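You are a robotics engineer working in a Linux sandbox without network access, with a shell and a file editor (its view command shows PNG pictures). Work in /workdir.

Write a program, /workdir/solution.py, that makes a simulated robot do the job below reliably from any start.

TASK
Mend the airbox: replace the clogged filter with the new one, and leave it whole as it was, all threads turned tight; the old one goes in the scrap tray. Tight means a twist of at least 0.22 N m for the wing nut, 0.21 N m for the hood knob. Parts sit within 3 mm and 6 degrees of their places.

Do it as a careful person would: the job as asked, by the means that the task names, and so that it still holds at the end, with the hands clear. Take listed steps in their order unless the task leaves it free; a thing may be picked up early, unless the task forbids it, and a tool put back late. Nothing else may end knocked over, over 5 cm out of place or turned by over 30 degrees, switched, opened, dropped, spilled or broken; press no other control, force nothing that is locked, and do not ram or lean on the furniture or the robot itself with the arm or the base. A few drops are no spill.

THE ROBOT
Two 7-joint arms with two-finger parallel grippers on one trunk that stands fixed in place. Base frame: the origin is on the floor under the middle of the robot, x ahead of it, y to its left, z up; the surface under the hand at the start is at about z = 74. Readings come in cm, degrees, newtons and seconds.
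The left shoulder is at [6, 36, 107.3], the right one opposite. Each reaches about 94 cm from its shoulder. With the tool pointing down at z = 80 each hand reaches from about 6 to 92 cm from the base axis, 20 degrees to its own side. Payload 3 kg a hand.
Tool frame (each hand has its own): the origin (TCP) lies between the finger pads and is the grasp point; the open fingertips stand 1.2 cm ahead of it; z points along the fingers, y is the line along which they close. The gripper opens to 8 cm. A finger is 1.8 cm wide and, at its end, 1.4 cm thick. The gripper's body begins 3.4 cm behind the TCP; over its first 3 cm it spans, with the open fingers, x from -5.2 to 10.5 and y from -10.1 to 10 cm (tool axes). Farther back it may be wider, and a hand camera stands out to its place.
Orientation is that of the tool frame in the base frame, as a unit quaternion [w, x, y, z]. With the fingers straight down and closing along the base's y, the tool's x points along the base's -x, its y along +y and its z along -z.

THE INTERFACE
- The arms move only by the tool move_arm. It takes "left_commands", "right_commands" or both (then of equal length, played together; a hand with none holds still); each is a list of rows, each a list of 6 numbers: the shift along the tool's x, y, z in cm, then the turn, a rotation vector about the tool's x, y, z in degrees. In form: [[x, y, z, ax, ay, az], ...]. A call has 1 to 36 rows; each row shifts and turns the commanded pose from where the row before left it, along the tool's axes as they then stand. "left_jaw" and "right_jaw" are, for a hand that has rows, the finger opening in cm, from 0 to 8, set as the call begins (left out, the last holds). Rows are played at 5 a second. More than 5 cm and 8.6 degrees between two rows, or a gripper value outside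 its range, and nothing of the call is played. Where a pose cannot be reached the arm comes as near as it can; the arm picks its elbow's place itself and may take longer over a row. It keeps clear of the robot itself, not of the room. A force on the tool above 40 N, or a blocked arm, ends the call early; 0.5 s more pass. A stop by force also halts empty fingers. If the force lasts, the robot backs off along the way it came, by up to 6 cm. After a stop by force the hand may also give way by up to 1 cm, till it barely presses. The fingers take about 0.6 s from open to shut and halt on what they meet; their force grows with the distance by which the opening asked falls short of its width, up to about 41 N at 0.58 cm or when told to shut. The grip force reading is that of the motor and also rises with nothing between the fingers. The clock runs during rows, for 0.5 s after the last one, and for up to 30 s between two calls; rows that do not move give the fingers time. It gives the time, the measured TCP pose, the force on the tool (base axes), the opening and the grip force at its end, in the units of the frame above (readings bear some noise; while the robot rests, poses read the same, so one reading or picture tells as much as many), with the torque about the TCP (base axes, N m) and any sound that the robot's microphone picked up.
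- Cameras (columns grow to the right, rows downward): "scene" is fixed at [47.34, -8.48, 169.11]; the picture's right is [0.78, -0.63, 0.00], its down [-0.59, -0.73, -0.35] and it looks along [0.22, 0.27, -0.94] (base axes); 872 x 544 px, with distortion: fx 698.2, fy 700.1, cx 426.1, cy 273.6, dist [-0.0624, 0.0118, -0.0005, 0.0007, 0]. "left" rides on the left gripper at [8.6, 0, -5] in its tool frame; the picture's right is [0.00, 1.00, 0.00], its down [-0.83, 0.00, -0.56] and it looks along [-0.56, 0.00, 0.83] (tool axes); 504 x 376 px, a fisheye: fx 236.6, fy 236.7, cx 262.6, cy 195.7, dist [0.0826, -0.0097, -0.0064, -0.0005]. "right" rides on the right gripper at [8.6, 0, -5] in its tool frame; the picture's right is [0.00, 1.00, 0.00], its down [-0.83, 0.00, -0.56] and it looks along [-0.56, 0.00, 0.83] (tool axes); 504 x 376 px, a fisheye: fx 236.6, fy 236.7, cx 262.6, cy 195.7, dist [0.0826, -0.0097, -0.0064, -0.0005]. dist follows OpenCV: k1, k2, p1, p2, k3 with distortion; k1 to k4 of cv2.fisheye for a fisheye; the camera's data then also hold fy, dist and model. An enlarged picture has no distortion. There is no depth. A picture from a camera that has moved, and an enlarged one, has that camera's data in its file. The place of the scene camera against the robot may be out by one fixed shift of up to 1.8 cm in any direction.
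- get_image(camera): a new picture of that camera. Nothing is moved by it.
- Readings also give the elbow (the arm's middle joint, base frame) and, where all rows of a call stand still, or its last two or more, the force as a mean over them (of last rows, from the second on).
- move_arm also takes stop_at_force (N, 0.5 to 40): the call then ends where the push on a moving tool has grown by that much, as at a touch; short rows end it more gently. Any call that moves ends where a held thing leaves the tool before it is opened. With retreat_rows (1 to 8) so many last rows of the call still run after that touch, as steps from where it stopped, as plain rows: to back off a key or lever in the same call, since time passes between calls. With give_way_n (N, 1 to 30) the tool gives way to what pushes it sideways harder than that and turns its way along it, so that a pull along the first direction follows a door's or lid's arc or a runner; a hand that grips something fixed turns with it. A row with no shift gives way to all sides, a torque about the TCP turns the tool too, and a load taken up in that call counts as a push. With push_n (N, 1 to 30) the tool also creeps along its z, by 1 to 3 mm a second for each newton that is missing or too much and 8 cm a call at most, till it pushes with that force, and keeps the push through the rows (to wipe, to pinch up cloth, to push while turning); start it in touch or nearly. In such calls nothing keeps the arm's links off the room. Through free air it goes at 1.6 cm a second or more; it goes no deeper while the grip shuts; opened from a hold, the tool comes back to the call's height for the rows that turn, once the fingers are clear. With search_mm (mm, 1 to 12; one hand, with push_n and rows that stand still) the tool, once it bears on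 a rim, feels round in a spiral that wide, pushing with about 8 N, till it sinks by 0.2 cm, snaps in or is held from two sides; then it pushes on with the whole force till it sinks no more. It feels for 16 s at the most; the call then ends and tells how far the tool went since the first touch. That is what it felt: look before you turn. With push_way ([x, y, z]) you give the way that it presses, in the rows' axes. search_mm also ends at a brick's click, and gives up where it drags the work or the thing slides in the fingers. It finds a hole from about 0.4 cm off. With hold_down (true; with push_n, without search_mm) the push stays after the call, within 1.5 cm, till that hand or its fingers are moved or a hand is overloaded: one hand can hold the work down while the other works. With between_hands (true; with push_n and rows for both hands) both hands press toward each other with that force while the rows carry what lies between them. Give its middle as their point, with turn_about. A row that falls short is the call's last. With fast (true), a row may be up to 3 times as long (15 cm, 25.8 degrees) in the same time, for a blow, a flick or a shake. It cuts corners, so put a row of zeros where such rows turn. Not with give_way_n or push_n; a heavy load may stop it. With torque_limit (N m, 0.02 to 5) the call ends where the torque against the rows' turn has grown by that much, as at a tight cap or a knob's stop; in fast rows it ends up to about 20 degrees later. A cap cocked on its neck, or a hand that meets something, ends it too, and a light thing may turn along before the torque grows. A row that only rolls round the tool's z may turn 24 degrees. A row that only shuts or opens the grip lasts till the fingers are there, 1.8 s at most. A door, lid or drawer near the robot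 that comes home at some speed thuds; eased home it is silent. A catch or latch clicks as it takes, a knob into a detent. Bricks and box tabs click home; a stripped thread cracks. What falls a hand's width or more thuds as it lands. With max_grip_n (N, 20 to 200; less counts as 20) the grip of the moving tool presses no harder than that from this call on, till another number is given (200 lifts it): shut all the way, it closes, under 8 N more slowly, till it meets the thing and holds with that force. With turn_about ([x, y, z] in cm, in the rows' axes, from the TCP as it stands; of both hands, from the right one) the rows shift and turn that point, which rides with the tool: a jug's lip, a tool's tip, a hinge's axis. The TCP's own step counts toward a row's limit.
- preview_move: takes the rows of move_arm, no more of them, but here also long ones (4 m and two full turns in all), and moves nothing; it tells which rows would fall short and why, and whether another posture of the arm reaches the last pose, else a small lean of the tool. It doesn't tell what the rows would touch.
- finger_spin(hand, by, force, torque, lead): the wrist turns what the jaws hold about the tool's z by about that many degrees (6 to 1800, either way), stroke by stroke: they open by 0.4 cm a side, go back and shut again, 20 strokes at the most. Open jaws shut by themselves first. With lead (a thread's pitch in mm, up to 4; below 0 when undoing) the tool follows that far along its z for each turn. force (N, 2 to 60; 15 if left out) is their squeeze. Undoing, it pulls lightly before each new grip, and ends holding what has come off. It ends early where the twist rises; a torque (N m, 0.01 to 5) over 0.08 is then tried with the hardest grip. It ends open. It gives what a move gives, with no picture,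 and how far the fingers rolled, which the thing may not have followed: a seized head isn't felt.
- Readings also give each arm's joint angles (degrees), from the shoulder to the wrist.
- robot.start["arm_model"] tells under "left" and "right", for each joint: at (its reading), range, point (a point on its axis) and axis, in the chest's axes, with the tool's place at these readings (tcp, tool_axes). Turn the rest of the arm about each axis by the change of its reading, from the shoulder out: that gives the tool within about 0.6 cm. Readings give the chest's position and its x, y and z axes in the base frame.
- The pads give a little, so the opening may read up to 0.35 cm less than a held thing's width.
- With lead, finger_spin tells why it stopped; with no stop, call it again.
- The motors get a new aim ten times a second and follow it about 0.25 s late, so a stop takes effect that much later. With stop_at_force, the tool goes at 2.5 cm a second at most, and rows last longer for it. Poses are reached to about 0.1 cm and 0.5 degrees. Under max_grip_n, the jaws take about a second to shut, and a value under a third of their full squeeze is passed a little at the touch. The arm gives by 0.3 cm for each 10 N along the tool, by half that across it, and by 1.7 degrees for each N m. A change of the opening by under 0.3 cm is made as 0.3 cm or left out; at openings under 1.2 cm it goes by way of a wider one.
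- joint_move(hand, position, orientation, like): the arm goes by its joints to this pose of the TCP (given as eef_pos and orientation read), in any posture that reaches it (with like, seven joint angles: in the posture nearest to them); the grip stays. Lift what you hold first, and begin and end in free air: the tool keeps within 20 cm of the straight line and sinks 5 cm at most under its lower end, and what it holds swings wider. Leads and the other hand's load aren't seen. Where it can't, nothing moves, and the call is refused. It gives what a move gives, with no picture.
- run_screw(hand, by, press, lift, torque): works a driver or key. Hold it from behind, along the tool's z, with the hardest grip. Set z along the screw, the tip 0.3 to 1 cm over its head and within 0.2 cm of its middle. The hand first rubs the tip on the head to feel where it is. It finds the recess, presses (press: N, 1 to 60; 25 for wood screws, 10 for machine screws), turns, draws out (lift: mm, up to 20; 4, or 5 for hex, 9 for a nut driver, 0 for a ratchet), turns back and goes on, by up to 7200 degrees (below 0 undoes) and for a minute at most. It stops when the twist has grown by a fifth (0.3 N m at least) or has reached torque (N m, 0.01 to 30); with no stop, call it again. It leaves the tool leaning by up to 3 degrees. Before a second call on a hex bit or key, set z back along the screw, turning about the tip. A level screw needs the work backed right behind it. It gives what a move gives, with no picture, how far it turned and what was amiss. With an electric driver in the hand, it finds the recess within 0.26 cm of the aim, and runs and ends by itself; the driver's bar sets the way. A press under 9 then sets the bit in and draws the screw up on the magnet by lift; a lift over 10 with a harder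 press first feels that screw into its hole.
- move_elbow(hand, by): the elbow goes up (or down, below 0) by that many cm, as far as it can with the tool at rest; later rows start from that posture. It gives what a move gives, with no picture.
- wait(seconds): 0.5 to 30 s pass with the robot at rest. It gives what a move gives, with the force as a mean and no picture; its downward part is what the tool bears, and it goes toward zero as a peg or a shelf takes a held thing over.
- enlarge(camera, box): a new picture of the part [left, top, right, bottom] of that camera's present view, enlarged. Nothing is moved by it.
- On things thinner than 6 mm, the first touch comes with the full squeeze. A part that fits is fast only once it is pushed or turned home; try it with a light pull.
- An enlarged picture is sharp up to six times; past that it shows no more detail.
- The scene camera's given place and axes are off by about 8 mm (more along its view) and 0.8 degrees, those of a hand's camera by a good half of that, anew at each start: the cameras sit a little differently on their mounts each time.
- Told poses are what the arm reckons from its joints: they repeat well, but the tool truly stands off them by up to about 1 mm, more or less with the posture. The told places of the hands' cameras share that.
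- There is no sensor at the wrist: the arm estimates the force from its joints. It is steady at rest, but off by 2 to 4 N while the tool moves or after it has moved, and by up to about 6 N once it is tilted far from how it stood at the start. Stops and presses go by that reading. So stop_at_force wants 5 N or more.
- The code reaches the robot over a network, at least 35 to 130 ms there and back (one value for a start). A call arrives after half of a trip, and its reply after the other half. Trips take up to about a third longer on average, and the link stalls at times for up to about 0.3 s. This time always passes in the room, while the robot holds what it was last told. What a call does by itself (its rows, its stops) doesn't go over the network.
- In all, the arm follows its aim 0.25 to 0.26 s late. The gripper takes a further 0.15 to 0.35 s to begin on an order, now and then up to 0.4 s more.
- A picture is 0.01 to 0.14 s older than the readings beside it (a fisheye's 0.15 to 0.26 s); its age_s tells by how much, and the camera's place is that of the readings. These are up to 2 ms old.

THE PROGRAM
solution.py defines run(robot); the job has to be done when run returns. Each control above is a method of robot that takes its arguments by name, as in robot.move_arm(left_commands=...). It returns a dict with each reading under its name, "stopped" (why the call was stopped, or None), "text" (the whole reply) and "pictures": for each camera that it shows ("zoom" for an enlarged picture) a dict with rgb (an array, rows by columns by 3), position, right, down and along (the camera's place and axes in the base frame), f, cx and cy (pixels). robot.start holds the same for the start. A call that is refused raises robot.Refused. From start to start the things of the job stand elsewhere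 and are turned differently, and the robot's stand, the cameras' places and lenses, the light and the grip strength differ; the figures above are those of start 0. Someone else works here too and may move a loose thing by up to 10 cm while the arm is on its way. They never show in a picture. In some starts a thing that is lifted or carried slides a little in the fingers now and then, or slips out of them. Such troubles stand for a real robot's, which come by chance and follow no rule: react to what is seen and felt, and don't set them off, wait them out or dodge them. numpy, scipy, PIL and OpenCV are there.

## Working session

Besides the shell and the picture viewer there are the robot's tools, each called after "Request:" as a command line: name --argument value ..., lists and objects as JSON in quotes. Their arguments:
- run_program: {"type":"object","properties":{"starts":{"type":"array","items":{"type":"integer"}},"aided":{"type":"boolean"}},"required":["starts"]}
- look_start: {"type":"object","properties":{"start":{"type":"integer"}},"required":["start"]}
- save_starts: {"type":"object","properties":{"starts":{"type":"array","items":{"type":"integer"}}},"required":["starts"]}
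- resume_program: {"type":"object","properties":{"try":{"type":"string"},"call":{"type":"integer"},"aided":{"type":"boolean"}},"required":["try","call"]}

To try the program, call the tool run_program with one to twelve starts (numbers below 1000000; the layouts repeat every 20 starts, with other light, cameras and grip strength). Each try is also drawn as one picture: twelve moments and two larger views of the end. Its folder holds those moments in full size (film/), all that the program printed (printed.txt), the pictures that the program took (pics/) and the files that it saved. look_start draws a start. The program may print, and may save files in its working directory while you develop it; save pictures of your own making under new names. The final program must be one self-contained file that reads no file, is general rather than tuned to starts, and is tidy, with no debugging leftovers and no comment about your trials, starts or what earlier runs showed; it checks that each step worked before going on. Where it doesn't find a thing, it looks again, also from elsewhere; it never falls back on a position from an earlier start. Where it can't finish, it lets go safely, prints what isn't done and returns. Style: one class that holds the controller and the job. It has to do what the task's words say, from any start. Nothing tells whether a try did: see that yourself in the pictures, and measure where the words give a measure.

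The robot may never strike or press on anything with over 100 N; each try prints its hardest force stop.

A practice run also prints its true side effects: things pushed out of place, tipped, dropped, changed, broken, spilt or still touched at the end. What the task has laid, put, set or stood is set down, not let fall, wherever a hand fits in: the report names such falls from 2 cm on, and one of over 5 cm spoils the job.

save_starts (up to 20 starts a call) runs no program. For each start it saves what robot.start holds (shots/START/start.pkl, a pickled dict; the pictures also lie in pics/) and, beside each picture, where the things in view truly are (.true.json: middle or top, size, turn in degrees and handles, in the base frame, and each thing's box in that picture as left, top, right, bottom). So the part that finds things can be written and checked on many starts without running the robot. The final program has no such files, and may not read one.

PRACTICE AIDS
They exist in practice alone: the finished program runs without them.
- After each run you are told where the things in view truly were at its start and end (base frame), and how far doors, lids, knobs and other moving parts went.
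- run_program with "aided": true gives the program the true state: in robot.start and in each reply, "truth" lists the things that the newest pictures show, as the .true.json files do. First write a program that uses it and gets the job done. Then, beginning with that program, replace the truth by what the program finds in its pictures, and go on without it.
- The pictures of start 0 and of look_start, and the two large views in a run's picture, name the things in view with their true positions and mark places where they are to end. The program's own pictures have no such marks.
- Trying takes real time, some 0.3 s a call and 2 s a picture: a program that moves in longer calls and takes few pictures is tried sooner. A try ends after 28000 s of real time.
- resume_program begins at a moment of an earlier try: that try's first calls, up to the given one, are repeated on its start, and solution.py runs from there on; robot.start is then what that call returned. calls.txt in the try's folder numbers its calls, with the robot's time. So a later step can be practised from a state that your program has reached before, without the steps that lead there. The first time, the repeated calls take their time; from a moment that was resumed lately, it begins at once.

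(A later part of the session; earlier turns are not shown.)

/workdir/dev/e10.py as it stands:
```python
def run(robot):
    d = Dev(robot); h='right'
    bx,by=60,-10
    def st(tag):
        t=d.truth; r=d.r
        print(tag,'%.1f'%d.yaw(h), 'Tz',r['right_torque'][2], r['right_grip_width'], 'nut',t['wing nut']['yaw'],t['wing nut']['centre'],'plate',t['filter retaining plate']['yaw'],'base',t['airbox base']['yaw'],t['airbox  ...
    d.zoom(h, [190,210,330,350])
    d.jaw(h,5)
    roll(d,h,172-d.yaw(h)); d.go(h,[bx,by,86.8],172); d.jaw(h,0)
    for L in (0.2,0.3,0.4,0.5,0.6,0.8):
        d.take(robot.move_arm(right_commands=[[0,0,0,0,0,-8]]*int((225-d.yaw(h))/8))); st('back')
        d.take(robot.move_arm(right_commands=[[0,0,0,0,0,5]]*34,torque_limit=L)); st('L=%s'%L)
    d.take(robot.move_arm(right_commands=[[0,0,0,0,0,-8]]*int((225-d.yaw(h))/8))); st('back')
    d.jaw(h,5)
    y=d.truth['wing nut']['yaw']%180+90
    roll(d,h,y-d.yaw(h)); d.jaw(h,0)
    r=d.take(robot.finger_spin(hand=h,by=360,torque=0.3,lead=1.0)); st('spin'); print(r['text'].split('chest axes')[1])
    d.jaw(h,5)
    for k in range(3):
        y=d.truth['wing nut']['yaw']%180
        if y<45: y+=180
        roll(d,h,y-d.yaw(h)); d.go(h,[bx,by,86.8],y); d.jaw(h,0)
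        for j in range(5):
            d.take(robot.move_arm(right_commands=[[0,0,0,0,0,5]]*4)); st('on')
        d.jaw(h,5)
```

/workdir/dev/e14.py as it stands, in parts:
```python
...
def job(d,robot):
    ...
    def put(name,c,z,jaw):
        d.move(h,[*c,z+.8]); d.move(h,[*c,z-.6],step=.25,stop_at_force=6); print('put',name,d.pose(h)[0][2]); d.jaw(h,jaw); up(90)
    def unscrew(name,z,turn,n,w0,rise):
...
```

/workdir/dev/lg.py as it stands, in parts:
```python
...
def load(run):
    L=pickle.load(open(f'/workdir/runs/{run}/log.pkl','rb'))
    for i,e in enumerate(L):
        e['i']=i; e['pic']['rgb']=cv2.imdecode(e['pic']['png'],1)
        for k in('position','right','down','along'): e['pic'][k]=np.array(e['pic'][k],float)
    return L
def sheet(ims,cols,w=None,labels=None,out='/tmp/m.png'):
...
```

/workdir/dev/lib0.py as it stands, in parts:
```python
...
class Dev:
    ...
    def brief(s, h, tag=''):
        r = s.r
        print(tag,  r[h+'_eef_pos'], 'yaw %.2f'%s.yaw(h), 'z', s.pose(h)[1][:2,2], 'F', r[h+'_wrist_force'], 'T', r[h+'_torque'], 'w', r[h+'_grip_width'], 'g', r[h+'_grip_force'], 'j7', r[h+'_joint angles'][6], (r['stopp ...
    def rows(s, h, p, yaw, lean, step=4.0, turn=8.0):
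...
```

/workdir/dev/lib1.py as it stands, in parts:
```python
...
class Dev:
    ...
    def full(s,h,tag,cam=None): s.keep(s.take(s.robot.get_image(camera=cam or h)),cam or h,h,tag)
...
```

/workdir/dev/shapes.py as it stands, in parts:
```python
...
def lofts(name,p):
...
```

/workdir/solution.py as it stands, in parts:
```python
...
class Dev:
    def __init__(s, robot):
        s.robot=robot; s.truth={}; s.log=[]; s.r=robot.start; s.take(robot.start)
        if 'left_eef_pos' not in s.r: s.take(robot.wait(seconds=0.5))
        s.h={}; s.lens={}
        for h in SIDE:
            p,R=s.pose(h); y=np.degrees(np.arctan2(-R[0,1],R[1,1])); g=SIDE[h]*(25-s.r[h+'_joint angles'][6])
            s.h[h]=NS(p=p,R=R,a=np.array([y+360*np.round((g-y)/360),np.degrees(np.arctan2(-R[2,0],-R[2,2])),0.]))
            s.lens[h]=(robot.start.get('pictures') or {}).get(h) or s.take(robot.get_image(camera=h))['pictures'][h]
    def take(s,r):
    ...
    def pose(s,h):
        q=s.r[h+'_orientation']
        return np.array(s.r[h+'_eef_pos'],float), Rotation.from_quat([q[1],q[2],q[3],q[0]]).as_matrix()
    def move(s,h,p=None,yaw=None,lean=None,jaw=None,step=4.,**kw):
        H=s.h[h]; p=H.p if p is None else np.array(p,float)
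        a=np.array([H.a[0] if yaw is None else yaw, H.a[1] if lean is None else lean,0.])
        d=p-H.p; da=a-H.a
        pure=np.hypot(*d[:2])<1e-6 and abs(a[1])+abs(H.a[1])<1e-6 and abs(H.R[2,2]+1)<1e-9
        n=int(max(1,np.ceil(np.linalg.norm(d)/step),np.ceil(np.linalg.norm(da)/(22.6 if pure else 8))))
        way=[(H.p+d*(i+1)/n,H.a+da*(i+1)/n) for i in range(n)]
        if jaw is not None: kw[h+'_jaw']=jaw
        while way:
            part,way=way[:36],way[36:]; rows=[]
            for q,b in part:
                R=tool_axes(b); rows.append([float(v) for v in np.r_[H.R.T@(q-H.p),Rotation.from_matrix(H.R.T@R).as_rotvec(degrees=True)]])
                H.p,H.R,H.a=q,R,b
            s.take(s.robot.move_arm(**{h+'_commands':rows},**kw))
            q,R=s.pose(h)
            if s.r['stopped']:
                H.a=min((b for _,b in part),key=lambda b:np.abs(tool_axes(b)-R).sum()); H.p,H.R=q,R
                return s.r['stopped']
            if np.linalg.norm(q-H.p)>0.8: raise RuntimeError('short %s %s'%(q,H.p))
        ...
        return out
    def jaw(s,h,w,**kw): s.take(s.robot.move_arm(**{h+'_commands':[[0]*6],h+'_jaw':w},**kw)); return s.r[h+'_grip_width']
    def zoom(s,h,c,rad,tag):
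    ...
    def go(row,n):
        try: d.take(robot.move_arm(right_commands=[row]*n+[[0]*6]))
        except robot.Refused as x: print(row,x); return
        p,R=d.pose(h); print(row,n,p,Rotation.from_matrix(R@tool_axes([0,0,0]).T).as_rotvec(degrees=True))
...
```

```bash
mkdir -p /workdir/src && cd /workdir/src && cat > a_geometry.py <<'E'
"""Replace the clogged filter of an airbox.

Each thing is a small polygon model whose outline is fitted to enlarged pictures of the hand cameras. Every step
begins by looking where its part is, and is repeated until the part is seen where it belongs.

Lengths are in cm and angles in degrees. A pose is a 4 x 4 matrix; the origin of a thing is the middle of its foot.
An aim is (x, y, z, yaw, lean, roll) of a tool: with all angles zero it points down with its camera toward the
robot, and a lean above zero raises the camera. InterruptedError ends one attempt at a step, RuntimeError the job.
"""
import itertools
from types import SimpleNamespace

import cv2
import numpy as np
from numpy.linalg import inv, norm
from scipy.optimize import least_squares
from scipy.spatial import ConvexHull
from scipy.spatial.transform import Rotation


# Poses

def frame(position=(0, 0, 0), yaw=0, pitch=0, roll=0):
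    pose = np.eye(4)
    pose[:3, :3] = Rotation.from_euler('ZYX', [yaw, pitch, roll], degrees=True).as_matrix()
    pose[:3, 3] = position
    return pose


def nudge(change):
    """The pose for a shift and a rotation vector."""
    pose = np.eye(4)
    pose[:3, :3] = Rotation.from_rotvec(change[3:], degrees=True).as_matrix()
    pose[:3, 3] = change[:3]
    return pose


def offset(start, end):
    """The shift and rotation vector from one pose to another, in the axes of the first."""
    step = inv(start) @ end
    return np.r_[step[:3, 3], Rotation.from_matrix(step[:3, :3]).as_rotvec(degrees=True)]


def changed(pose, pivot, change):
    """A pose, shifted and turned in the axes of a pivot."""
    return pivot @ nudge(change) @ inv(pivot) @ pose


def apply(pose, points):
    return points @ pose[:3, :3].T + pose[:3, 3]


def wrap(angle, period=360):
    return (angle + period / 2) % period - period / 2


def yaw_of(pose):
    return np.degrees(np.arctan2(pose[1, 0], pose[0, 0]))


def tilt_of(pose):
    return np.degrees(np.arccos(np.clip(pose[2, 2], -1, 1)))


def tool_pose(aim):
    return frame(aim[:3], *aim[3:]) @ frame(pitch=180)


def aim_of(pose, near_yaw):
    yaw, lean, roll = Rotation.from_matrix(pose[:3, :3] * [-1, 1, -1]).as_euler('ZYX', degrees=True)
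    return np.r_[pose[:3, 3], near_yaw + wrap(yaw - near_yaw), lean, roll]


def at_height(aim, height):
    return np.r_[aim[:2], height, aim[3:]]


# Shapes, each made of lofts: closed stacks of rings with equally many corners

def oval(half, profile, steps=12):
    """Rings of two half circles whose centres lie at x = +-half, one for each (radius, z)."""
    turn = np.linspace(-np.pi / 2, np.pi / 2, steps + 1)
    side = np.repeat([1, -1], steps + 1)
    cos, sin = side * np.tile(np.cos(turn), 2), side * np.tile(np.sin(turn), 2)
    return np.array([np.c_[(r > 0) * half * side + r * cos, r * sin, np.full(len(cos), z)] for r, z in profile])


def star(lobe, count, profile):
    """Rings that repeat the (angle, radius) corners of one lobe, one for each (scale, z)."""
    turn = np.radians([angle + 360 * k / count for k in range(count) for angle, _ in lobe])
    ring = np.c_[np.cos(turn), np.sin(turn)] * np.array([[radius] for _, radius in lobe] * count)
    return np.array([np.c_[scale * ring, np.full(len(ring), z)] for scale, z in profile])


def slab(corners, half):
    """A polygon of (y, z) corners, drawn out to x = +-half."""
    corners = np.array(corners, float)
    middle = corners.mean(0)
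    return np.array([np.insert(middle + scale * (corners - middle), 0, x, axis=1)
                     for scale, x in ((0, half), (1, half), (1, -half), (0, -half))])


def make_shape(*lofts):
    """Faces, edges (each with the normals on its two sides) and surface points of some lofts."""
    quads, normals, areas, edges, sides = [], [], [], [], []
    for ring in lofts:
        beside, above = np.roll(ring, -1, 1), np.roll(ring, -1, 0)
        quad = np.stack([ring, beside, np.roll(beside, -1, 0), above], 2)
        normal = np.cross(quad[:, :, 2] - quad[:, :, 0], quad[:, :, 3] - quad[:, :, 1])
        if np.sum(normal * ring) < 0:
            quad, normal = quad[:, :, ::-1], -normal
        area = norm(normal, axis=2)
        real = area > 1e-7
        normal = normal / np.maximum(area, 1e-9)[..., None]
        filled = np.where(real[..., None], normal, np.roll(normal, -1, 1))
        quads.append(quad[real])
        normals.append(normal[real])
        areas.append(area[real])
        edges += [np.stack([ring, end], 2).reshape(-1, 2, 3) for end in (beside, above)]
        sides += [np.stack([n, np.roll(n, 1, axis)], 2).reshape(-1, 2, 3) for axis, n in enumerate((normal, filled))]
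    quads, normals, areas, edges, sides = map(np.concatenate, (quads, normals, areas, edges, sides))
    bend = (sides[:, 0] * sides[:, 1]).sum(1)
    keep = (norm(sides, axis=2).min(1) > 0.5) & (norm(edges[:, 1] - edges[:, 0], axis=1) > 1e-6) & (bend < 0.9999)
    points = np.vstack([edges[keep, 0] * (1 - k) + edges[keep, 1] * k for k in np.linspace(0, 1, 7)])
    hull = points[ConvexHull(points).vertices]
    centre = np.average(quads.mean(1), axis=0, weights=areas)
    return SimpleNamespace(quads=quads, normals=normals, edges=edges[keep], sides=sides[keep], sharp=bend[keep] < 0.8,
                           points=points[np.unique(np.round(points / 0.7), axis=0, return_index=True)[1]],
                           hull=hull, centre=centre, radius=norm(hull - centre, axis=1).max())


def resting_poses(shape):
    """The different ways in which a shape can lie on the plane z = 0, with its centre over the origin."""
    hull, poses = ConvexHull(shape.hull), []
    for corners, plane in zip(shape.hull[hull.simplices], hull.equations):
        down, height = plane[:3], -plane[:3] @ shape.centre - plane[3]
        shares = np.linalg.lstsq(corners.T - shape.centre[:, None], down, rcond=None)[0]
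        pose = np.eye(4)
        pose[:3, :3] = Rotation.align_vectors([0, 0, -1], down)[0].as_matrix()
        pose[:3, 3] = [0, 0, height] - pose[:3, :3] @ shape.centre
        if shares.min() > -1e-6:
            poses.append((height, pose))
    distinct = []
    for _, pose in sorted(poses, key=lambda entry: entry[0]):
        if all(abs(tilt_of(pose) - tilt_of(other)) > 15 for other in distinct):
            distinct.append(pose)
    return distinct


def lowest(shape, pose):
    return apply(pose, shape.hull)[:, 2].min()


def highest(shape, pose):
    return apply(pose, shape.hull)[:, 2].max()


WING = slab([(0.6, 0.02), (1.7, 0.75), (1.7, 1.42), (1.06, 1.42), (0.6, 0.6)], 0.19)
NUT = make_shape(oval(0, [(0.77, 0), (0.77, 0.78), (0.44, 0.78), (0.44, 0)]), WING, WING * [-1, -1, 1])
KNOB = make_shape(star([(-7.5, 1.55), (7.5, 1.55), (22, 1.31), (30, 1.29), (38, 1.31)], 6,
                       [(0, 0.63), (1, 0.63), (1, 1.6), (0.877, 1.8), (0, 1.8)]),
                  oval(0, [(0.9, 0), (0.9, 0.64), (0.25, 0.64), (0.25, 0)]))
HOOD = make_shape(np.r_[oval(1.99, [(2.9, 0), (2.74, 7.685), (2.5, 7.9)]), oval(0, [(0.376, 7.9), (0.376, 7.52)]),
                        oval(1.99, [(2.55, 7.52), (2.7, 0)])])
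PLATE = make_shape(np.r_[oval(1.91, [(1.0, 0), (1.0, 0.45), (2.1, 0.45), (2.1, 0.63)]),
                         oval(1.0, [(0.99, 0.63), (0.99, 1.6)]), oval(0, [(0.46, 1.6), (0.46, 0)])])
FILTER = make_shape(oval(1.89, [(2.2, 0), (2.2, 0.24), (2.14, 0.24), (2.14, 4.36), (2.2, 4.36), (2.2, 4.6),
                                (1.09, 4.6), (1.09, 0)]))
BASE = make_shape(oval(2.04, [(0, 3.65), (3.35, 3.65), (3.35, 4.61), (3.09, 4.61), (3.09, 4.2), (0, 4.2)]),
                  oval(1.94, [(1.04, 4.2), (1.04, 4.45), (0.73, 4.45), (0.73, 4.2)]),
                  oval(0, [(0, 4.2), (0.39, 4.2), (0.39, 10.83), (0.245, 10.83), (0.245, 13), (0, 13)], 8))
TRAY = make_shape(star([(-40, 8.5), (-35.5, 8.6), (35.5, 8.6), (40, 8.5)], 2,
                       [(0, 0), (0.95, 0), (1, 2.8), (0.95, 2.8), (0.9, 0.4), (0, 0.4)]))
FINGER = make_shape(slab([(0, 1.2), (1.4, 1.2), (1.6, -0.9), (3.2, -3.4), (1.4, -3.4), (0, -0.9)], 0.9))


def hand_boxes(opening):
    """Middles and half sizes of boxes round the fingers, palm, camera and wrist, in the tool's axes."""
    side = opening / 2 + 0.7
    boxes = np.array([[(0, side, -1.1), (0.9, 0.7, 2.3)], [(0, -side, -1.1), (0.9, 0.7, 2.3)],
                      [(0, 0, -4.2), (2.3, 10.2, 0.8)], [(0, 0, -7.5), (3.2, 10.2, 2.5)],
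                      [(6.8, 0, -6.4), (3.8, 2.2, 2.5)], [(0, 0, -16.4), (5.2, 5.2, 10)]])
    return boxes[:, 0], boxes[:, 1]


def hand_corners(opening):
    middles, halves = hand_boxes(opening)
    return np.vstack([middles + halves * signs for signs in itertools.product((-1, 1), repeat=3)])


def hand_gaps(tool, opening, points):
    """How far each of the hand's boxes stays from the nearest of some points."""
    middles, halves = hand_boxes(opening)
    return (np.abs(apply(inv(tool), points)[:, None] - middles) - halves).max(2).min(0)

E
cat > b_vision.py <<'E'

# Pictures. A body is a (shape, pose) pair; a shot is a picture with its camera's pose and its edges.

def camera_pose(picture):
    left, _, right = np.linalg.svd(np.array([picture['right'], picture['down'], picture['along']]).T)
    pose = frame(picture['position'])
    pose[:3, :3] = left @ right
    return pose


def project(picture, camera, points):
    local = (points - camera[:3, 3]) @ camera[:3, :3]
    if picture.get('model') == 'fisheye':
        across = np.hypot(local[..., 0], local[..., 1]) + 1e-9
        angle = np.arctan2(across, local[..., 2])
        scale = angle * np.polyval([*picture['dist'][::-1], 1], angle ** 2) / across
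    else:
        scale = 1 / np.maximum(local[..., 2], 1e-3)
    focal = [picture['f'], picture.get('fy', picture['f'])]
    return local[..., :2] * scale[..., None] * focal + [picture['cx'], picture['cy']]


def point_seen(picture, pixel, height):
    """Where the ray through a pixel of a whole picture meets a level plane."""
    lens = np.array([[picture['f'], 0, picture['cx']], [0, picture['fy'], picture['cy']], [0, 0, 1]])
    undistort = cv2.fisheye.undistortPoints if picture['model'] == 'fisheye' else cv2.undistortPoints
    camera = camera_pose(picture)
    ray = camera[:3, :3] @ np.r_[undistort(np.array([[pixel]], float), lens, np.array(picture['dist'])).ravel(), 1]
    return camera[:3, 3] + ray * (height - camera[2, 3]) / ray[2]


def red_patches(picture):
    """The middles of the red patches in a picture, first those most surrounded by the green of the board."""
    red, green, blue = np.log(cv2.GaussianBlur(picture['rgb'].astype(np.float32), (0, 0), 1.5) + 12).transpose(2, 0, 1)
    count, labels, stats, middles = cv2.connectedComponentsWithStats(np.uint8((red - green > 0.5)
                                                                              & (blue - green > -0.3)))
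    ranked = []
    for label in range(1, count):
        if stats[label, cv2.CC_STAT_AREA] >= 150:
            ring = (cv2.dilate(np.uint8(labels == label), np.ones((41, 41))) > 0) & (labels != label)
            ranked.append((np.mean((red - green)[ring] < -0.04), label))
    return [middles[label] for _, label in sorted(ranked, reverse=True)]


def colour_spots(picture, camera, grid, bodies, thing):
    """Places of a level grid where something of a thing's colour and size stands out, apart from known bodies."""
    rgb, cell = picture['rgb'], norm(grid[0, 1] - grid[0, 0])
    free = np.uint8(rgb.max(2) > 3)
    for shape, pose in bodies:
        corners = np.clip(project(picture, camera, apply(pose, shape.hull)), -2000, 2000)
        cv2.fillConvexPoly(free, cv2.convexHull(corners.astype(np.int32)), 0)
    pixels = project(picture, camera, grid).astype(np.float32)
    plan = cv2.remap(rgb, pixels, None, cv2.INTER_LINEAR)
    seen = cv2.remap(cv2.erode(free, np.ones((5, 5))), pixels, None, cv2.INTER_NEAREST) > 0
    if not seen.any():
        return []
    plan[~seen] = np.median(plan[seen], axis=0)
    size = thing.shape.radius / cell
    ground = cv2.medianBlur(plan, 2 * int(min(2.5 * size, 70)) + 1)
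    answer = cv2.GaussianBlur(seen * (np.log((plan + 20.0) / (ground + 20.0)) @ thing.colour), (0, 0), 0.35 * size)
    spots = []
    while len(spots) < 3 and answer.max() > 0.06:
        row, column = np.unravel_index(answer.argmax(), answer.shape)
        spots.append(grid[row, column])
        cv2.circle(answer, (int(column), int(row)), int(1.3 * size), 0, -1)
    return spots


def make_shot(picture, camera, screens):
    """Screens are bodies that hide things in this picture alone."""
    image = cv2.GaussianBlur(np.log(picture['rgb'].astype(np.float32) + 25), (0, 0), 1.1)
    grey = image.mean(2, keepdims=True)
    image = np.dstack([grey, 1.5 * (image - grey)])
    dx, dy = cv2.Sobel(image, -1, 1, 0) / 8, cv2.Sobel(image, -1, 0, 1) / 8
    xx, xy, yy = (dx * dx).sum(2), (dx * dy).sum(2), (dy * dy).sum(2)
    angle, strength = np.arctan2(2 * xy, xx - yy) / 2, 1e4 * np.sqrt(np.hypot(2 * xy, xx - yy))
    lines = cv2.Canny(np.int16(strength * np.cos(angle)), np.int16(strength * np.sin(angle)), 70, 140, L2gradient=True)
    distances = [cv2.distanceTransform(np.uint8((lines == 0) | (np.cos(2 * angle - k * np.pi / 6) < 0.8)),
                                       cv2.DIST_L2, 3) for k in range(12)]
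    return SimpleNamespace(picture=picture, camera=camera, screens=screens, tensor=np.dstack([xx, xy, yy]),
                           distances=np.array(distances), size=np.array(xx.shape[::-1]))


def hidden(eye, points, bodies):
    """Which of the points lie behind a face of one of the bodies."""
    covered = np.zeros(len(points), bool)
    for shape, pose in bodies:
        start = apply(inv(pose), eye)
        rays, quads = apply(inv(pose), points) - start, shape.quads - start
        depth = (quads[:, 0] * shape.normals).sum(1)
        front = depth < 0
        walls = np.cross(np.roll(quads[front], -1, 1), quads[front]).reshape(-1, 3)
        through = ((rays @ walls.T).reshape(len(rays), front.sum(), 4) > -1e-9).all(2)
        rays = rays * (1 - 0.06 / norm(rays, axis=1, keepdims=True))
        covered |= (through & (rays @ shape.normals[front].T < depth[front])).any(1)
    return covered


def outline(shot, shape, pose, others, gap):
    """Points, `gap` pixels apart, on the edges of a shape that a shot should show; rims count more than creases."""
    eye = shot.camera[:3, 3]
    front = ((apply(inv(pose), eye) - shape.edges[:, :1]) * shape.sides).sum(2) > 0
    rim = front[:, 0] != front[:, 1]
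    shown = rim | front.all(1) & shape.sharp
    edges, rim = apply(pose, shape.edges[shown]), rim[shown]
    run = np.diff(project(shot.picture, shot.camera, edges), axis=1)[:, 0]
    lengths = np.minimum(norm(run, axis=1), 800) + 1e-9
    along = np.arange(gap / 2, lengths.sum(), gap)
    index = np.searchsorted(np.cumsum(lengths), along)
    share = ((np.cumsum(lengths)[index] - along) / lengths[index])[:, None]
    points = edges[index, 0] * share + edges[index, 1] * (1 - share)
    pixels = project(shot.picture, shot.camera, points)
    normals = run[index, ::-1] * [1, -1] / (norm(run[index], axis=1, keepdims=True) + 1e-9)
    seen = (pixels > 3).all(1) & (pixels < shot.size - 4).all(1)
    seen[seen] = ~hidden(eye, points[seen], [(shape, pose), *others, *shot.screens])
    return SimpleNamespace(points=points[seen], pixels=pixels[seen], normals=normals[seen],
                           weights=np.where(rim[index][seen], 1, 0.4))


def best_change(shots, shape, guess, pivot, others, changes):
    """Of many changes of a pose, the one that brings its outline nearest to like edges, and how near (0 to 1)."""
    turns = Rotation.from_rotvec(changes[:, 3:], degrees=True).as_matrix()
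    merit = np.zeros(len(changes))
    for shot in shots:
        line = outline(shot, shape, changed(guess, pivot, changes[0]), others, 10)
        if len(line.points) < 6:
            continue
        points = apply(inv(pivot @ nudge(changes[0])), line.points) @ turns.transpose(0, 2, 1) + changes[:, None, :3]
        pixels = project(shot.picture, inv(pivot) @ shot.camera, points)
        blur = 2 + 0.12 * np.median(norm(pixels - pixels[0], axis=2))
        columns, rows = np.clip(np.round(pixels).astype(int), 0, shot.size - 1).transpose(2, 0, 1)
        way = np.round(np.arctan2(line.normals[:, 1], line.normals[:, 0]) * 12 / np.pi).astype(int) % 12
        merit += 1 / (1 + (shot.distances[way, rows, columns] / blur) ** 2) @ line.weights / line.weights.sum()
    return merit.max() / len(shots), changes[merit.argmax()]


def edge_misses(shot, line, blur):
    """How far the picture's edge lies from each outline point, the weight of that, and how well all match."""
    if np.sum(line.weights == 1) < 6:
        return np.zeros(len(line.points)), np.zeros(len(line.points)), 0
    steps = np.arange(-int(3 * blur) - 2, int(3 * blur) + 3)
    probes = np.float32(line.pixels[:, None] + steps[:, None] * line.normals[:, None])
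    xx, xy, yy = cv2.remap(shot.tensor, probes, None, cv2.INTER_LINEAR).transpose(2, 0, 1)
    nx, ny = line.normals.T[..., None]
    across = xx * nx * nx + 2 * xy * nx * ny + yy * ny * ny
    strength = np.sqrt(np.maximum(across - 4 * (xx + yy - across), 0))
    before, middle, after = strength[:, :-2], strength[:, 1:-1], strength[:, 2:]
    place = steps[1:-1] + np.clip((after - before) / np.maximum(4 * middle - 2 * before - 2 * after, 1e-9), -0.5, 0.5)
    pull = (middle > before) * (middle >= after) * middle ** 2 / (middle ** 2 + 0.012 ** 2)
    pull = pull * np.exp(-0.5 * (place / blur) ** 2)
    total = pull.sum(1)
    return ((pull * place).sum(1) / (total + 1e-9), line.weights * total / (total + 0.25) / (12 * blur ** 2),
            pull.max(1)[line.weights == 1].mean())


def edge_slopes(shot, line, pivot):
    """How each outline point moves across its edge as the shape shifts and turns in the axes of a pivot."""
    moved = [project(shot.picture, shot.camera, apply(changed(np.eye(4), pivot, 1e-3 * unit), line.points))
             for unit in np.eye(6)]
    return 1e3 * ((np.array(moved) - line.pixels) * line.normals).sum(2).T


def polish(shots, shape, guess, pivot, others, spread, change):
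    """Least squares fit of an outline, from a change that is nearly right; gives the match (0 to 1) and the pose."""
    for blur in (5, 3.5, 2.5, 2, 1.5, 1.5):
        stiffness, matches = np.diag(1 / np.square(spread)), []
        push = -stiffness @ change
        for shot in shots:
            line = outline(shot, shape, changed(guess, pivot, change), others, 6)
            slopes = edge_slopes(shot, line, frame(change[:3] @ pivot[:3, :3].T) @ pivot)
            misses, weights, match = edge_misses(shot, line, blur)
            stiffness += slopes.T @ (slopes * weights[:, None])
            push += slopes.T @ (misses * weights)
            matches.append(match)
        change = change + np.linalg.solve(stiffness, push)
    return np.mean(matches), changed(guess, pivot, change)


def fit(shots, shape, guesses, spread, others, pivot=None):
    """The best match of a shape near any of the guessed poses, and its pose.

    Spread is the likely error of a guess as shift and turn: in the base's axes about the shape's centre, or in
    those of a given pivot.
    """
    chance, span = np.random.default_rng(0), 2.5 * np.array(spread)
    trials = [SimpleNamespace(guess=guess, pivot=frame(apply(guess, shape.centre)) if pivot is None else pivot,
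                              change=np.zeros(6)) for guess in guesses]
    for scale, count, keep in ((1, 2000, 12), (0.3, 600, 6), (0.1, 400, 3)):
        for trial in trials:
            steps = np.r_[np.zeros((1, 6)), scale * span * chance.uniform(-1, 1, (count, 6))]
            trial.merit, trial.change = best_change(shots, shape, trial.guess, trial.pivot, others,
                                                    np.clip(trial.change + steps, -span, span))
        trials = sorted(trials, key=lambda trial: -trial.merit)[:keep]
    return max((polish(shots, shape, trial.guess, trial.pivot, others, spread, trial.change) for trial in trials),
               key=lambda result: result[0])


def hood_screens(pose):
    """What hides parts of the hood on the closed airbox."""
    return [(KNOB, pose @ frame((0, 0, 7.9))), (BASE, pose @ frame((0, 0, -4.2)))]


def calibrate(shots, guess, height_spread):
    """How a camera sits off its told place, and the hood's pose, from shots of the closed airbox from all sides."""
    spread = np.array([0.4, 0.4, 0.4, 0.45, 0.45, 0.45, 2, 2, height_spread, 0.3, 0.3, 5])
    pivot = frame(apply(guess, HOOD.centre))
    seen = [fit([shot], HOOD, [guess], (1, 1, 0.7, 0.5, 0.5, 2), []) for shot in shots]

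    def misses(change):
        points = apply(changed(guess, pivot, change[6:]), HOOD.hull[::2])
        return np.concatenate([change / spread] + [
            (project(shot.picture, shot.camera @ nudge(change[:6]), points)
             - project(shot.picture, shot.camera, apply(pose, HOOD.hull[::2]))).ravel() * match / 6
            for shot, (match, pose) in zip(shots, seen)])

    change = least_squares(misses, np.zeros(12), loss='soft_l1').x
    for blur in (4, 3, 2, 1.5, 1.5):
        stiffness, matches, pose = np.diag(1 / spread ** 2), [], changed(guess, pivot, change[6:])
        push = -stiffness @ change
        for told in shots:
            shot = SimpleNamespace(**{**vars(told), 'camera': told.camera @ nudge(change[:6])})
            line = outline(shot, HOOD, pose, hood_screens(pose), 6)
            slopes = np.c_[-edge_slopes(shot, line, shot.camera), edge_slopes(shot, line, pivot)]
            errors, weights, match = edge_misses(shot, line, blur)
            stiffness += slopes.T @ (slopes * weights[:, None])
            push += slopes.T @ (errors * weights)
            matches.append(match)
        change = change + np.linalg.solve(stiffness, push)
    return np.mean(matches), nudge(change[:6]), changed(guess, pivot, change[6:])

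E
cat > /workdir/dev/v.py <<'E'
import sys; sys.path.insert(0,'/workdir/dev')
exec(open('/workdir/src/a_geometry.py').read()+open('/workdir/src/b_vision.py').read())
import lg, time, pickle
np.set_printoptions(precision=2, suppress=True, linewidth=200)
SH={'hood knob':KNOB,'red airbox hood':HOOD,'wing nut':NUT,'filter retaining plate':PLATE,'clogged filter':FILTER,'new filter':FILTER,'airbox base':BASE,'scrap tray':TRAY}
def true_pose(t): return frame([*t['centre'][:2],t['foot_top_z'][0]],t['yaw']+(90 if t['name']=='wing nut' else 0))
def draw(shot,bodies,others=(),scale=1):
    im=cv2.resize(shot.picture['rgb'],None,fx=scale,fy=scale,interpolation=cv2.INTER_CUBIC)
    for m,T in bodies:
        o=outline(shot,m,T,others,6)
        for u,r in zip(o.pixels,o.weights): cv2.circle(im,tuple(np.round(((u+.5)*scale-.5)*16).astype(int)),16,(0,0,255) if r==1 else (255,0,255),-1,cv2.LINE_AA,4)
    return im
E
cd /workdir; python3 - <<'E'
exec(open('dev/v.py').read())
for n,s in SH.items(): print(n,len(s.quads),len(s.points),len(s.hull),s.centre,round(s.radius,2),[round(tilt_of(p)) for p in resting_poses(s)])
L=lg.load('020_start16'); E=[e for e in L if e['tag']=='whole']; T=true_pose(E[0]['truth']['red airbox hood'])
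t=time.time(); S=[make_shot(e['pic'],camera_pose(e['pic']),[]) for e in E]; print(time.time()-t)
m,D,N=calibrate(S,frame((1,-1,0))@T,.02); print(m,offset(np.eye(4),D),offset(T,N),time.time()-t)
ims=[]
for tag,name in (('board hood knob','hood knob'),('board wing nut','wing nut'),('board filter retaining plate',)*1+('filter retaining plate',),('board red airbox hood','red airbox hood')):
    E=[e for e in L if e['tag']==tag][:2]; S=[make_shot(e['pic'],camera_pose(e['pic'])@D,[]) for e in E]; T=true_pose(E[0]['truth'][name]); sh=SH[name]
    t=time.time(); G=[frame([*T[:2,3]+.5,75.4],y)@r for r in resting_poses(sh) for y in range(0,360,20)]
    m,P=fit(S,sh,G,(.6,.6,.3,3,3,5),[]); print(name,len(G),round(m,2),offset(T,P),round(time.time()-t,1)); ims+=[draw(s,[(sh,P)]) for s in S]
lg.sheet(ims,4,400)
E
```

```text
hood knob 216 62 60 [0.   0.   0.94] 1.69 [180, 0, 50, 90]
red airbox hood 180 265 78 [ 0.   -0.    4.49] 6.64 [91, 180, 0]
wing nut 126 24 38 [-0.   -0.    0.58] 1.91 [0, 132, 90, 180]
filter retaining plate 206 103 104 [ 0.   -0.    0.62] 4.01 [0, 180, 90]
clogged filter 208 312 52 [ 0.  -0.   2.3] 4.69 [90, 180, 0]
new filter 208 312 52 [ 0.  -0.   2.3] 4.69 [90, 180, 0]
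airbox base 314 227 68 [-0.    0.    4.47] 8.53 [0, 110, 90, 180]
scrap tray 40 138 16 [-0.    0.    0.87] 8.81 [0, 180, 84]
0.729224443435669
0.7601228730625738 [ 0.14 -0.12 -0.72 -0.05  0.07 -0.05] [ 0.09  0.11 -0.   -0.17  0.02 -0.22] 2.292278528213501
hood knob 72 0.48 [   0.16   -0.01    0.11    0.97    0.62 -172.87] 9.1
wing nut 72 0.62 [ -0.17   0.04  -0.04   2.19   0.38 179.87] 5.2
filter retaining plate 54 0.76 [-0.17  0.08 -0.15  0.01 -0.37 -0.08] 9.7
red airbox hood 54 0.85 [ -0.11   0.1   -0.    -0.07   0.29 179.96] 9.5
```

View /tmp/m.png

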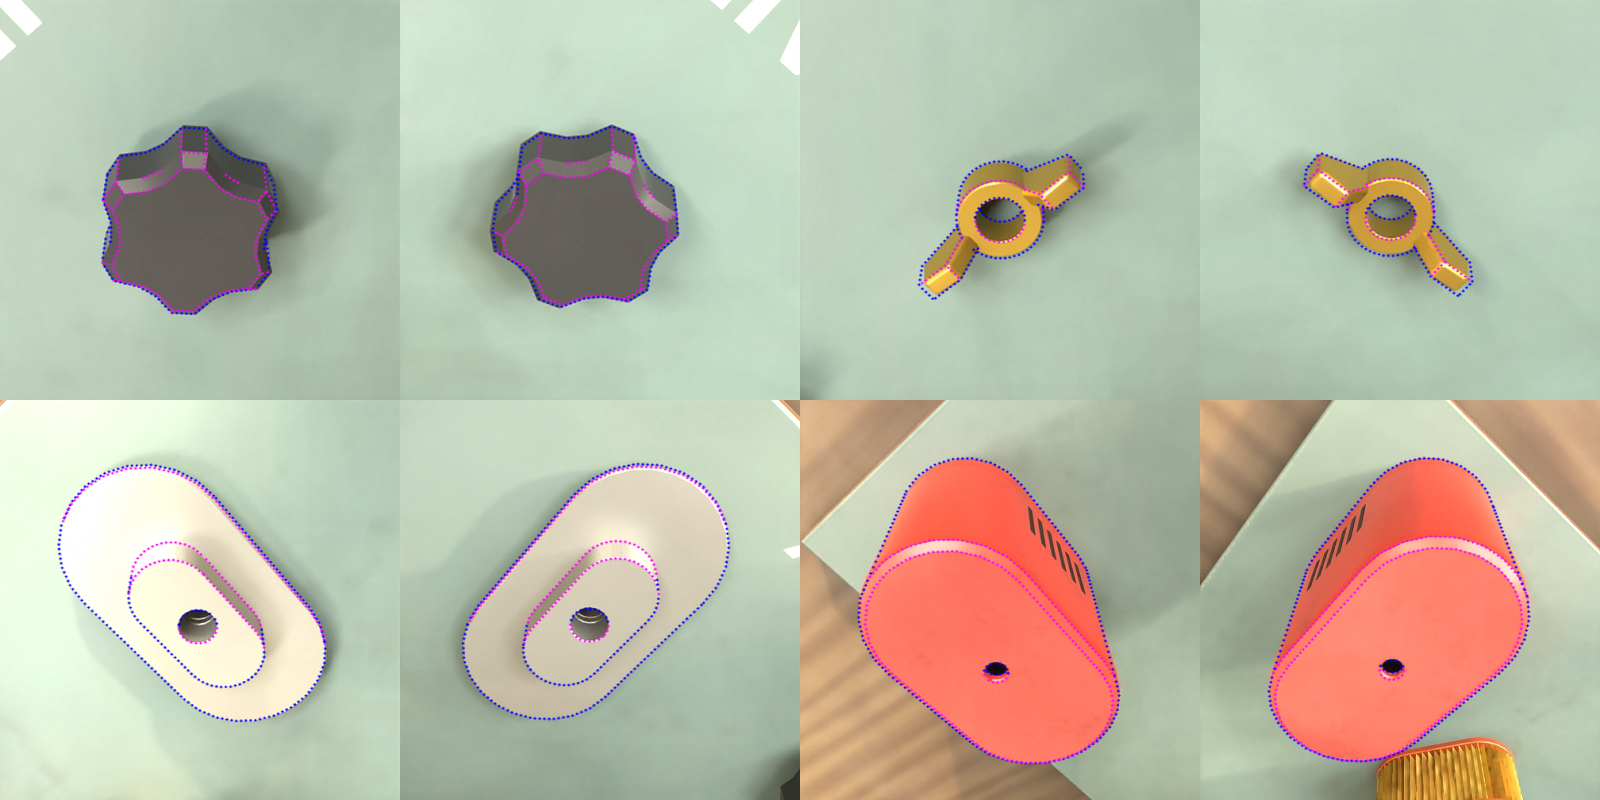

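```bash
cd /workdir/src && python3 - <<'E'
s=open('b_vision.py').read()
s=s.replace("""                           weights=np.where(rim[index][seen], 1, 0.4))""","""                           weights=np.where(rim[index][seen], 1, 0.4),
                           grain=max(1, shot.picture['f'] / norm(apply(pose, shape.centre) - eye) / 50))""")
s=s.replace("""    steps = np.arange(-int(3 * blur) - 2""","""    blur = blur * line.grain
    steps = np.arange(-int(3 * blur) - 2""")
open('b_vision.py','w').write(s)
E
cat > c_job.py <<'E'

# The job

BOARD_TOP = 75.4            # about; the true height is felt
STUD_TIP = 13.0             # above the board
LEAFLET_FOOT, LEAFLET_SLOPE = 12, 0.47  # behind the airbox
SHOULDER = np.array([6, 36, 107.3])
YAW_WINDOW = 122            # the wrist turns this far to either side of its middle
GOOD_MATCH = 0.42
TIGHT = 0.55                # N m as read, which is up to 0.2 off
TOUCH = 6                   # N
ATTEMPTS = 10

DARK, BRIGHT, RED, YELLOW, BLUE = np.array([[-0.33, -0.33, -0.33], [0.8, 0.4, 0.4], [0.6, -0.4, -0.2],
                                            [0.5, 0.1, -0.6], [-0.6, -0.3, 0.3]])


def make_thing(name, shape, colour, seat=0, period=180, width=0, opening=0, grip=0, lean=0, ahead=0,
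               thread_top=None, pitch=0):
    """Seat and thread_top are heights of its foot on the airbox. It looks the same after a turn by period.

    It is held across its y, `grip` above its foot and `ahead` toward the camera, with the tool at that lean.
    """
    return SimpleNamespace(pose=None, **locals())


class AirboxJob:
    def __init__(self, robot):
        self.robot = robot
        self.readings = robot.start
        self.right, self.left = self.hands = [self.make_hand('right', 1), self.make_hand('left', -1)]
        self.board = frame((0, 0, BOARD_TOP))
        self.base_seen_by = None
        self.base = make_thing('airbox base', BASE, DARK)
        self.tray = make_thing('scrap tray', TRAY, BLUE)
        self.knob = make_thing('hood knob', KNOB, DARK, seat=12.1, period=60, width=2.93, opening=5, grip=1.45,
                               thread_top=12.6, pitch=0.08)
        self.hood = make_thing('hood', HOOD, RED, seat=4.2, width=5.77, opening=8, grip=5.8)
        self.nut = make_thing('wing nut', NUT, YELLOW, seat=10.0, width=3.28, opening=5, grip=1.42,
                              thread_top=10.55, pitch=0.09)
        self.plate = make_thing('retaining plate', PLATE, BRIGHT, seat=8.4, width=1.9, opening=4, grip=2.0)
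        self.old, self.new = (make_thing(name, FILTER, colour, seat=4.2, width=4.34, opening=6.5, grip=3.7, lean=-25,
                                         ahead=1.2) for name, colour in (('old filter', DARK), ('new filter', YELLOW)))
        self.things = [self.base, self.tray, self.knob, self.hood, self.nut, self.plate, self.old, self.new]

    def run(self):
        steps = [('find the airbox', self.survey),
                 ('find the scrap tray', self.find, self.tray),
                 ('find the new filter', self.find, self.new),
                 *[(f'take off the {part.name}', self.set_aside, part)
                   for part in (self.knob, self.hood, self.nut, self.plate)],
                 ('put the old filter in the tray', self.scrap),
                 *[(f'fit the {part.name}', self.mount, part) for part in (self.new, self.plate, self.nut)],
                 ('tighten the wing nut', self.tighten, self.nut),
                 *[(f'fit the {part.name}', self.mount, part) for part in (self.hood, self.knob)],
                 ('tighten the hood knob', self.tighten, self.knob),
                 ('check that the old filter is still in the tray', self.scrap)]
        try:
            while steps:
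                self.persist(*steps[0])
                steps.pop(0)
            print('Done: the airbox has its new filter and is closed tight; the old filter is in the tray.')
        except (RuntimeError, self.robot.Refused) as trouble:
            print(f'Stopped: {trouble}. Not done:', ', '.join(step[0] for step in steps))
        self.withdraw()

    def persist(self, words, step, *arguments):
        """Repeat a step until it reports that it sees its work done."""
        for _ in range(ATTEMPTS):
            try:
                if step(*arguments):
                    return
            except InterruptedError as trouble:
                print(f'Trying again to {words}: {trouble}.')
        raise RuntimeError(f'could not {words}')

    def withdraw(self):
        """Set down what is still held and take both hands clear."""
        for hand in self.hands:
            for action in (self.set_down, self.park):
                try:
                    action(hand)
                except (InterruptedError, RuntimeError, self.robot.Refused) as trouble:
                    print(f'The {hand.name} hand could not withdraw: {trouble}.')

    # Steps

    def survey(self):
        """Find the airbox, and learn from it how the hand cameras sit and how high the board is."""
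        guess = self.sight_hood()
        hands = sorted(self.hands, key=lambda hand: -norm(hand.shoulder - guess[:3, 3]))
        orbits = [self.orbit(hand, guess) for hand in hands]
        match, _, pose = calibrate(orbits[-1], guess, 1)
        if match < GOOD_MATCH:
            raise InterruptedError('the hood was not seen clearly')
        pose = frame([*pose[:2, 3], self.feel_hood_top(hands[-1], pose) - 7.9], yaw_of(pose))
        for hand, shots in zip(hands, orbits):
            match, error, seen = calibrate(shots, pose, 0.02)
            if match < GOOD_MATCH:
                raise InterruptedError(f'the {hand.name} camera did not show the hood clearly')
            hand.camera_error = hand.camera_error @ error
        self.base.pose = frame(seen[:3, 3] - [0, 0, self.hood.seat], yaw_of(seen))
        self.board = frame(self.base.pose[:3, 3], wrap(yaw_of(seen) + 90, 180))
        for part in (self.old, self.plate, self.nut, self.hood, self.knob):
            part.pose = self.base.pose @ frame((0, 0, part.seat))
        return True

    def set_aside(self, part):
        return self.bring(part, self.free_places, self.stands_aside)

    def scrap(self):
        if not self.holder(self.old):
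            self.find(self.tray)
        return self.bring(self.old, self.tray_places, self.lies_in_tray)

    def mount(self, part):
        return self.bring(part, self.seat_places, self.sits_on_airbox)

    def tighten(self, part):
        if not self.mount(part):
            return False
        hand = self.nearest_hand(self.base.pose[:3, 3])
        room = self.height(part) - part.seat
        felt_tight = self.screw_down(hand, part, 360 * room / part.pitch + 900)
        self.find(part)
        return felt_tight and self.sits_on_airbox(part) and self.height(part) < part.seat + 0.17

    def bring(self, part, places, arrived):
        """Look whether a part has arrived; if not, take it to one of the places."""
        hand = self.holder(part)
        if not hand:
            self.find(part)
            if arrived(part):
                return True
            hand, grasp = self.plan(part, places(part)) or self.plan(part, self.free_places(part)) or (None, None)
            if not hand:
                raise InterruptedError(f'no hand can take the {part.name} as it lies')
            if places == self.seat_places and self.base_seen_by is not hand:
                self.locate_base(hand, self.views(hand, self.base))
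            if part.thread_top and self.on_stud(part):
                self.unscrew(hand, part)
            else:
                self.pick(hand, part, grasp)
            self.lift(hand)
        goal = self.best_place(hand, places(part))
        if goal is None:
            self.set_down(hand)
        else:
            self.place(hand, goal)
        return False

    # Where things are and where they may go

    def holder(self, part):
        return next((hand for hand in self.hands if hand.load is part), None)

    def standing(self, *apart):
        """The things whose places are known, apart from some and from those in the hands."""
        return [thing for thing in self.things
                if thing.pose is not None and not self.holder(thing) and not any(thing is other for other in apart)]

    def bodies_near(self, thing, place):
        return [(other.shape, other.pose) for other in self.standing(thing) if norm(other.pose[:2, 3] - place[:2]) < 16]

    def height(self, part):
        return part.pose[2, 3] - self.base.pose[2, 3]

    def over_airbox(self, pose):
        return norm(pose[:2, 3] - self.base.pose[:2, 3]) < 2.5 and pose[2, 3] > self.board[2, 3] + 3

    def on_stud(self, part):
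        return (norm(offset(self.base.pose, part.pose)[:2]) < 0.4 and tilt_of(part.pose) < 20
                and part.seat - 0.4 < self.height(part) < STUD_TIP - 0.15)

    def sits_on_airbox(self, part):
        if part.thread_top:
            return self.on_stud(part) and self.height(part) < part.thread_top + 0.25 and tilt_of(part.pose) < 8
        return (norm(offset(self.base.pose, part.pose)[:2]) < 0.27 and abs(self.height(part) - part.seat) < 0.2
                and abs(wrap(yaw_of(part.pose) - yaw_of(self.base.pose), 180)) < 5 and tilt_of(part.pose) < 3)

    def stands_aside(self, part):
        return tilt_of(part.pose) < 5 and self.height(part) < 0.6 and norm(offset(self.base.pose, part.pose)[:2]) > 6

    def lies_in_tray(self, part):
        points = apply(inv(self.tray.pose) @ part.pose, part.shape.hull)
        return np.all(np.abs(points[:, :2]) < [6.7, 5.2]) and points[:, 2].min() < 0.8

    def seat_places(self, part):
        turns = range(0, 360, 30 if part.thread_top else 180)
        return [self.base.pose @ frame((0, 0, part.thread_top or part.seat), turn) for turn in turns]

    def tray_places(self, part):
        return [self.tray.pose @ frame((0, 0, 0.4), turn) for turn in range(0, 360, 30)]

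    def free_places(self, part):
        """Upright poses on the board, near the airbox but with room round them for a hand."""
        def crowding(spot):
            total = 0.1 * norm(spot - self.base.pose[:3, 3])
            for other in self.standing(part):
                big = [thing.shape is HOOD or thing.shape is FILTER for thing in (part, other)]
                wanted = 19 if self.hood is part or self.hood is other else 14 if any(big) else 8.5
                if other is self.base or self.over_airbox(other.pose):
                    wanted = (17 if big[0] else 11) * (other is self.base)
                elif other is self.tray:
                    wanted = 8 + 1.3 * part.shape.radius
                total += max(0, wanted - norm(spot[:2] - other.pose[:2, 3]))
            return total

        spots = [apply(self.board, np.array([x, y, 0])) for x in (-11.5, -6, 0) for y in np.arange(-25, 26, 2.5)]
        spots = [spot for spot in spots if norm(spot - self.base.pose[:3, 3]) > 9]
        return [frame(spot, turn) for spot in sorted(spots, key=crowding)[:8] for turn in range(0, 360, 30)]

    # Choosing hands and grasps

    def nearest_hand(self, place):
        return min(self.hands, key=lambda hand: norm(hand.shoulder - place))

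    def middle_yaw(self, hand, place):
        x, y = place[:2] - hand.shoulder[:2]
        return np.degrees(np.arctan2(y, x)) + 45 * hand.side

    def aim_for(self, hand, tool):
        return aim_of(tool, self.middle_yaw(hand, tool[:3, 3]))

    def stretch(self, hand, tool):
        """How much nearer the tool would have to be for the arm to reach it."""
        x, y, z = apply(inv(tool), hand.shoulder)
        return np.hypot(z + 20.7, np.hypot(x, y) - 8.8) - 71.3

    def effort(self, hand, tool, part, pose):
        """How awkward it is for a hand to hold a part with the tool at this pose; infinite where it cannot."""
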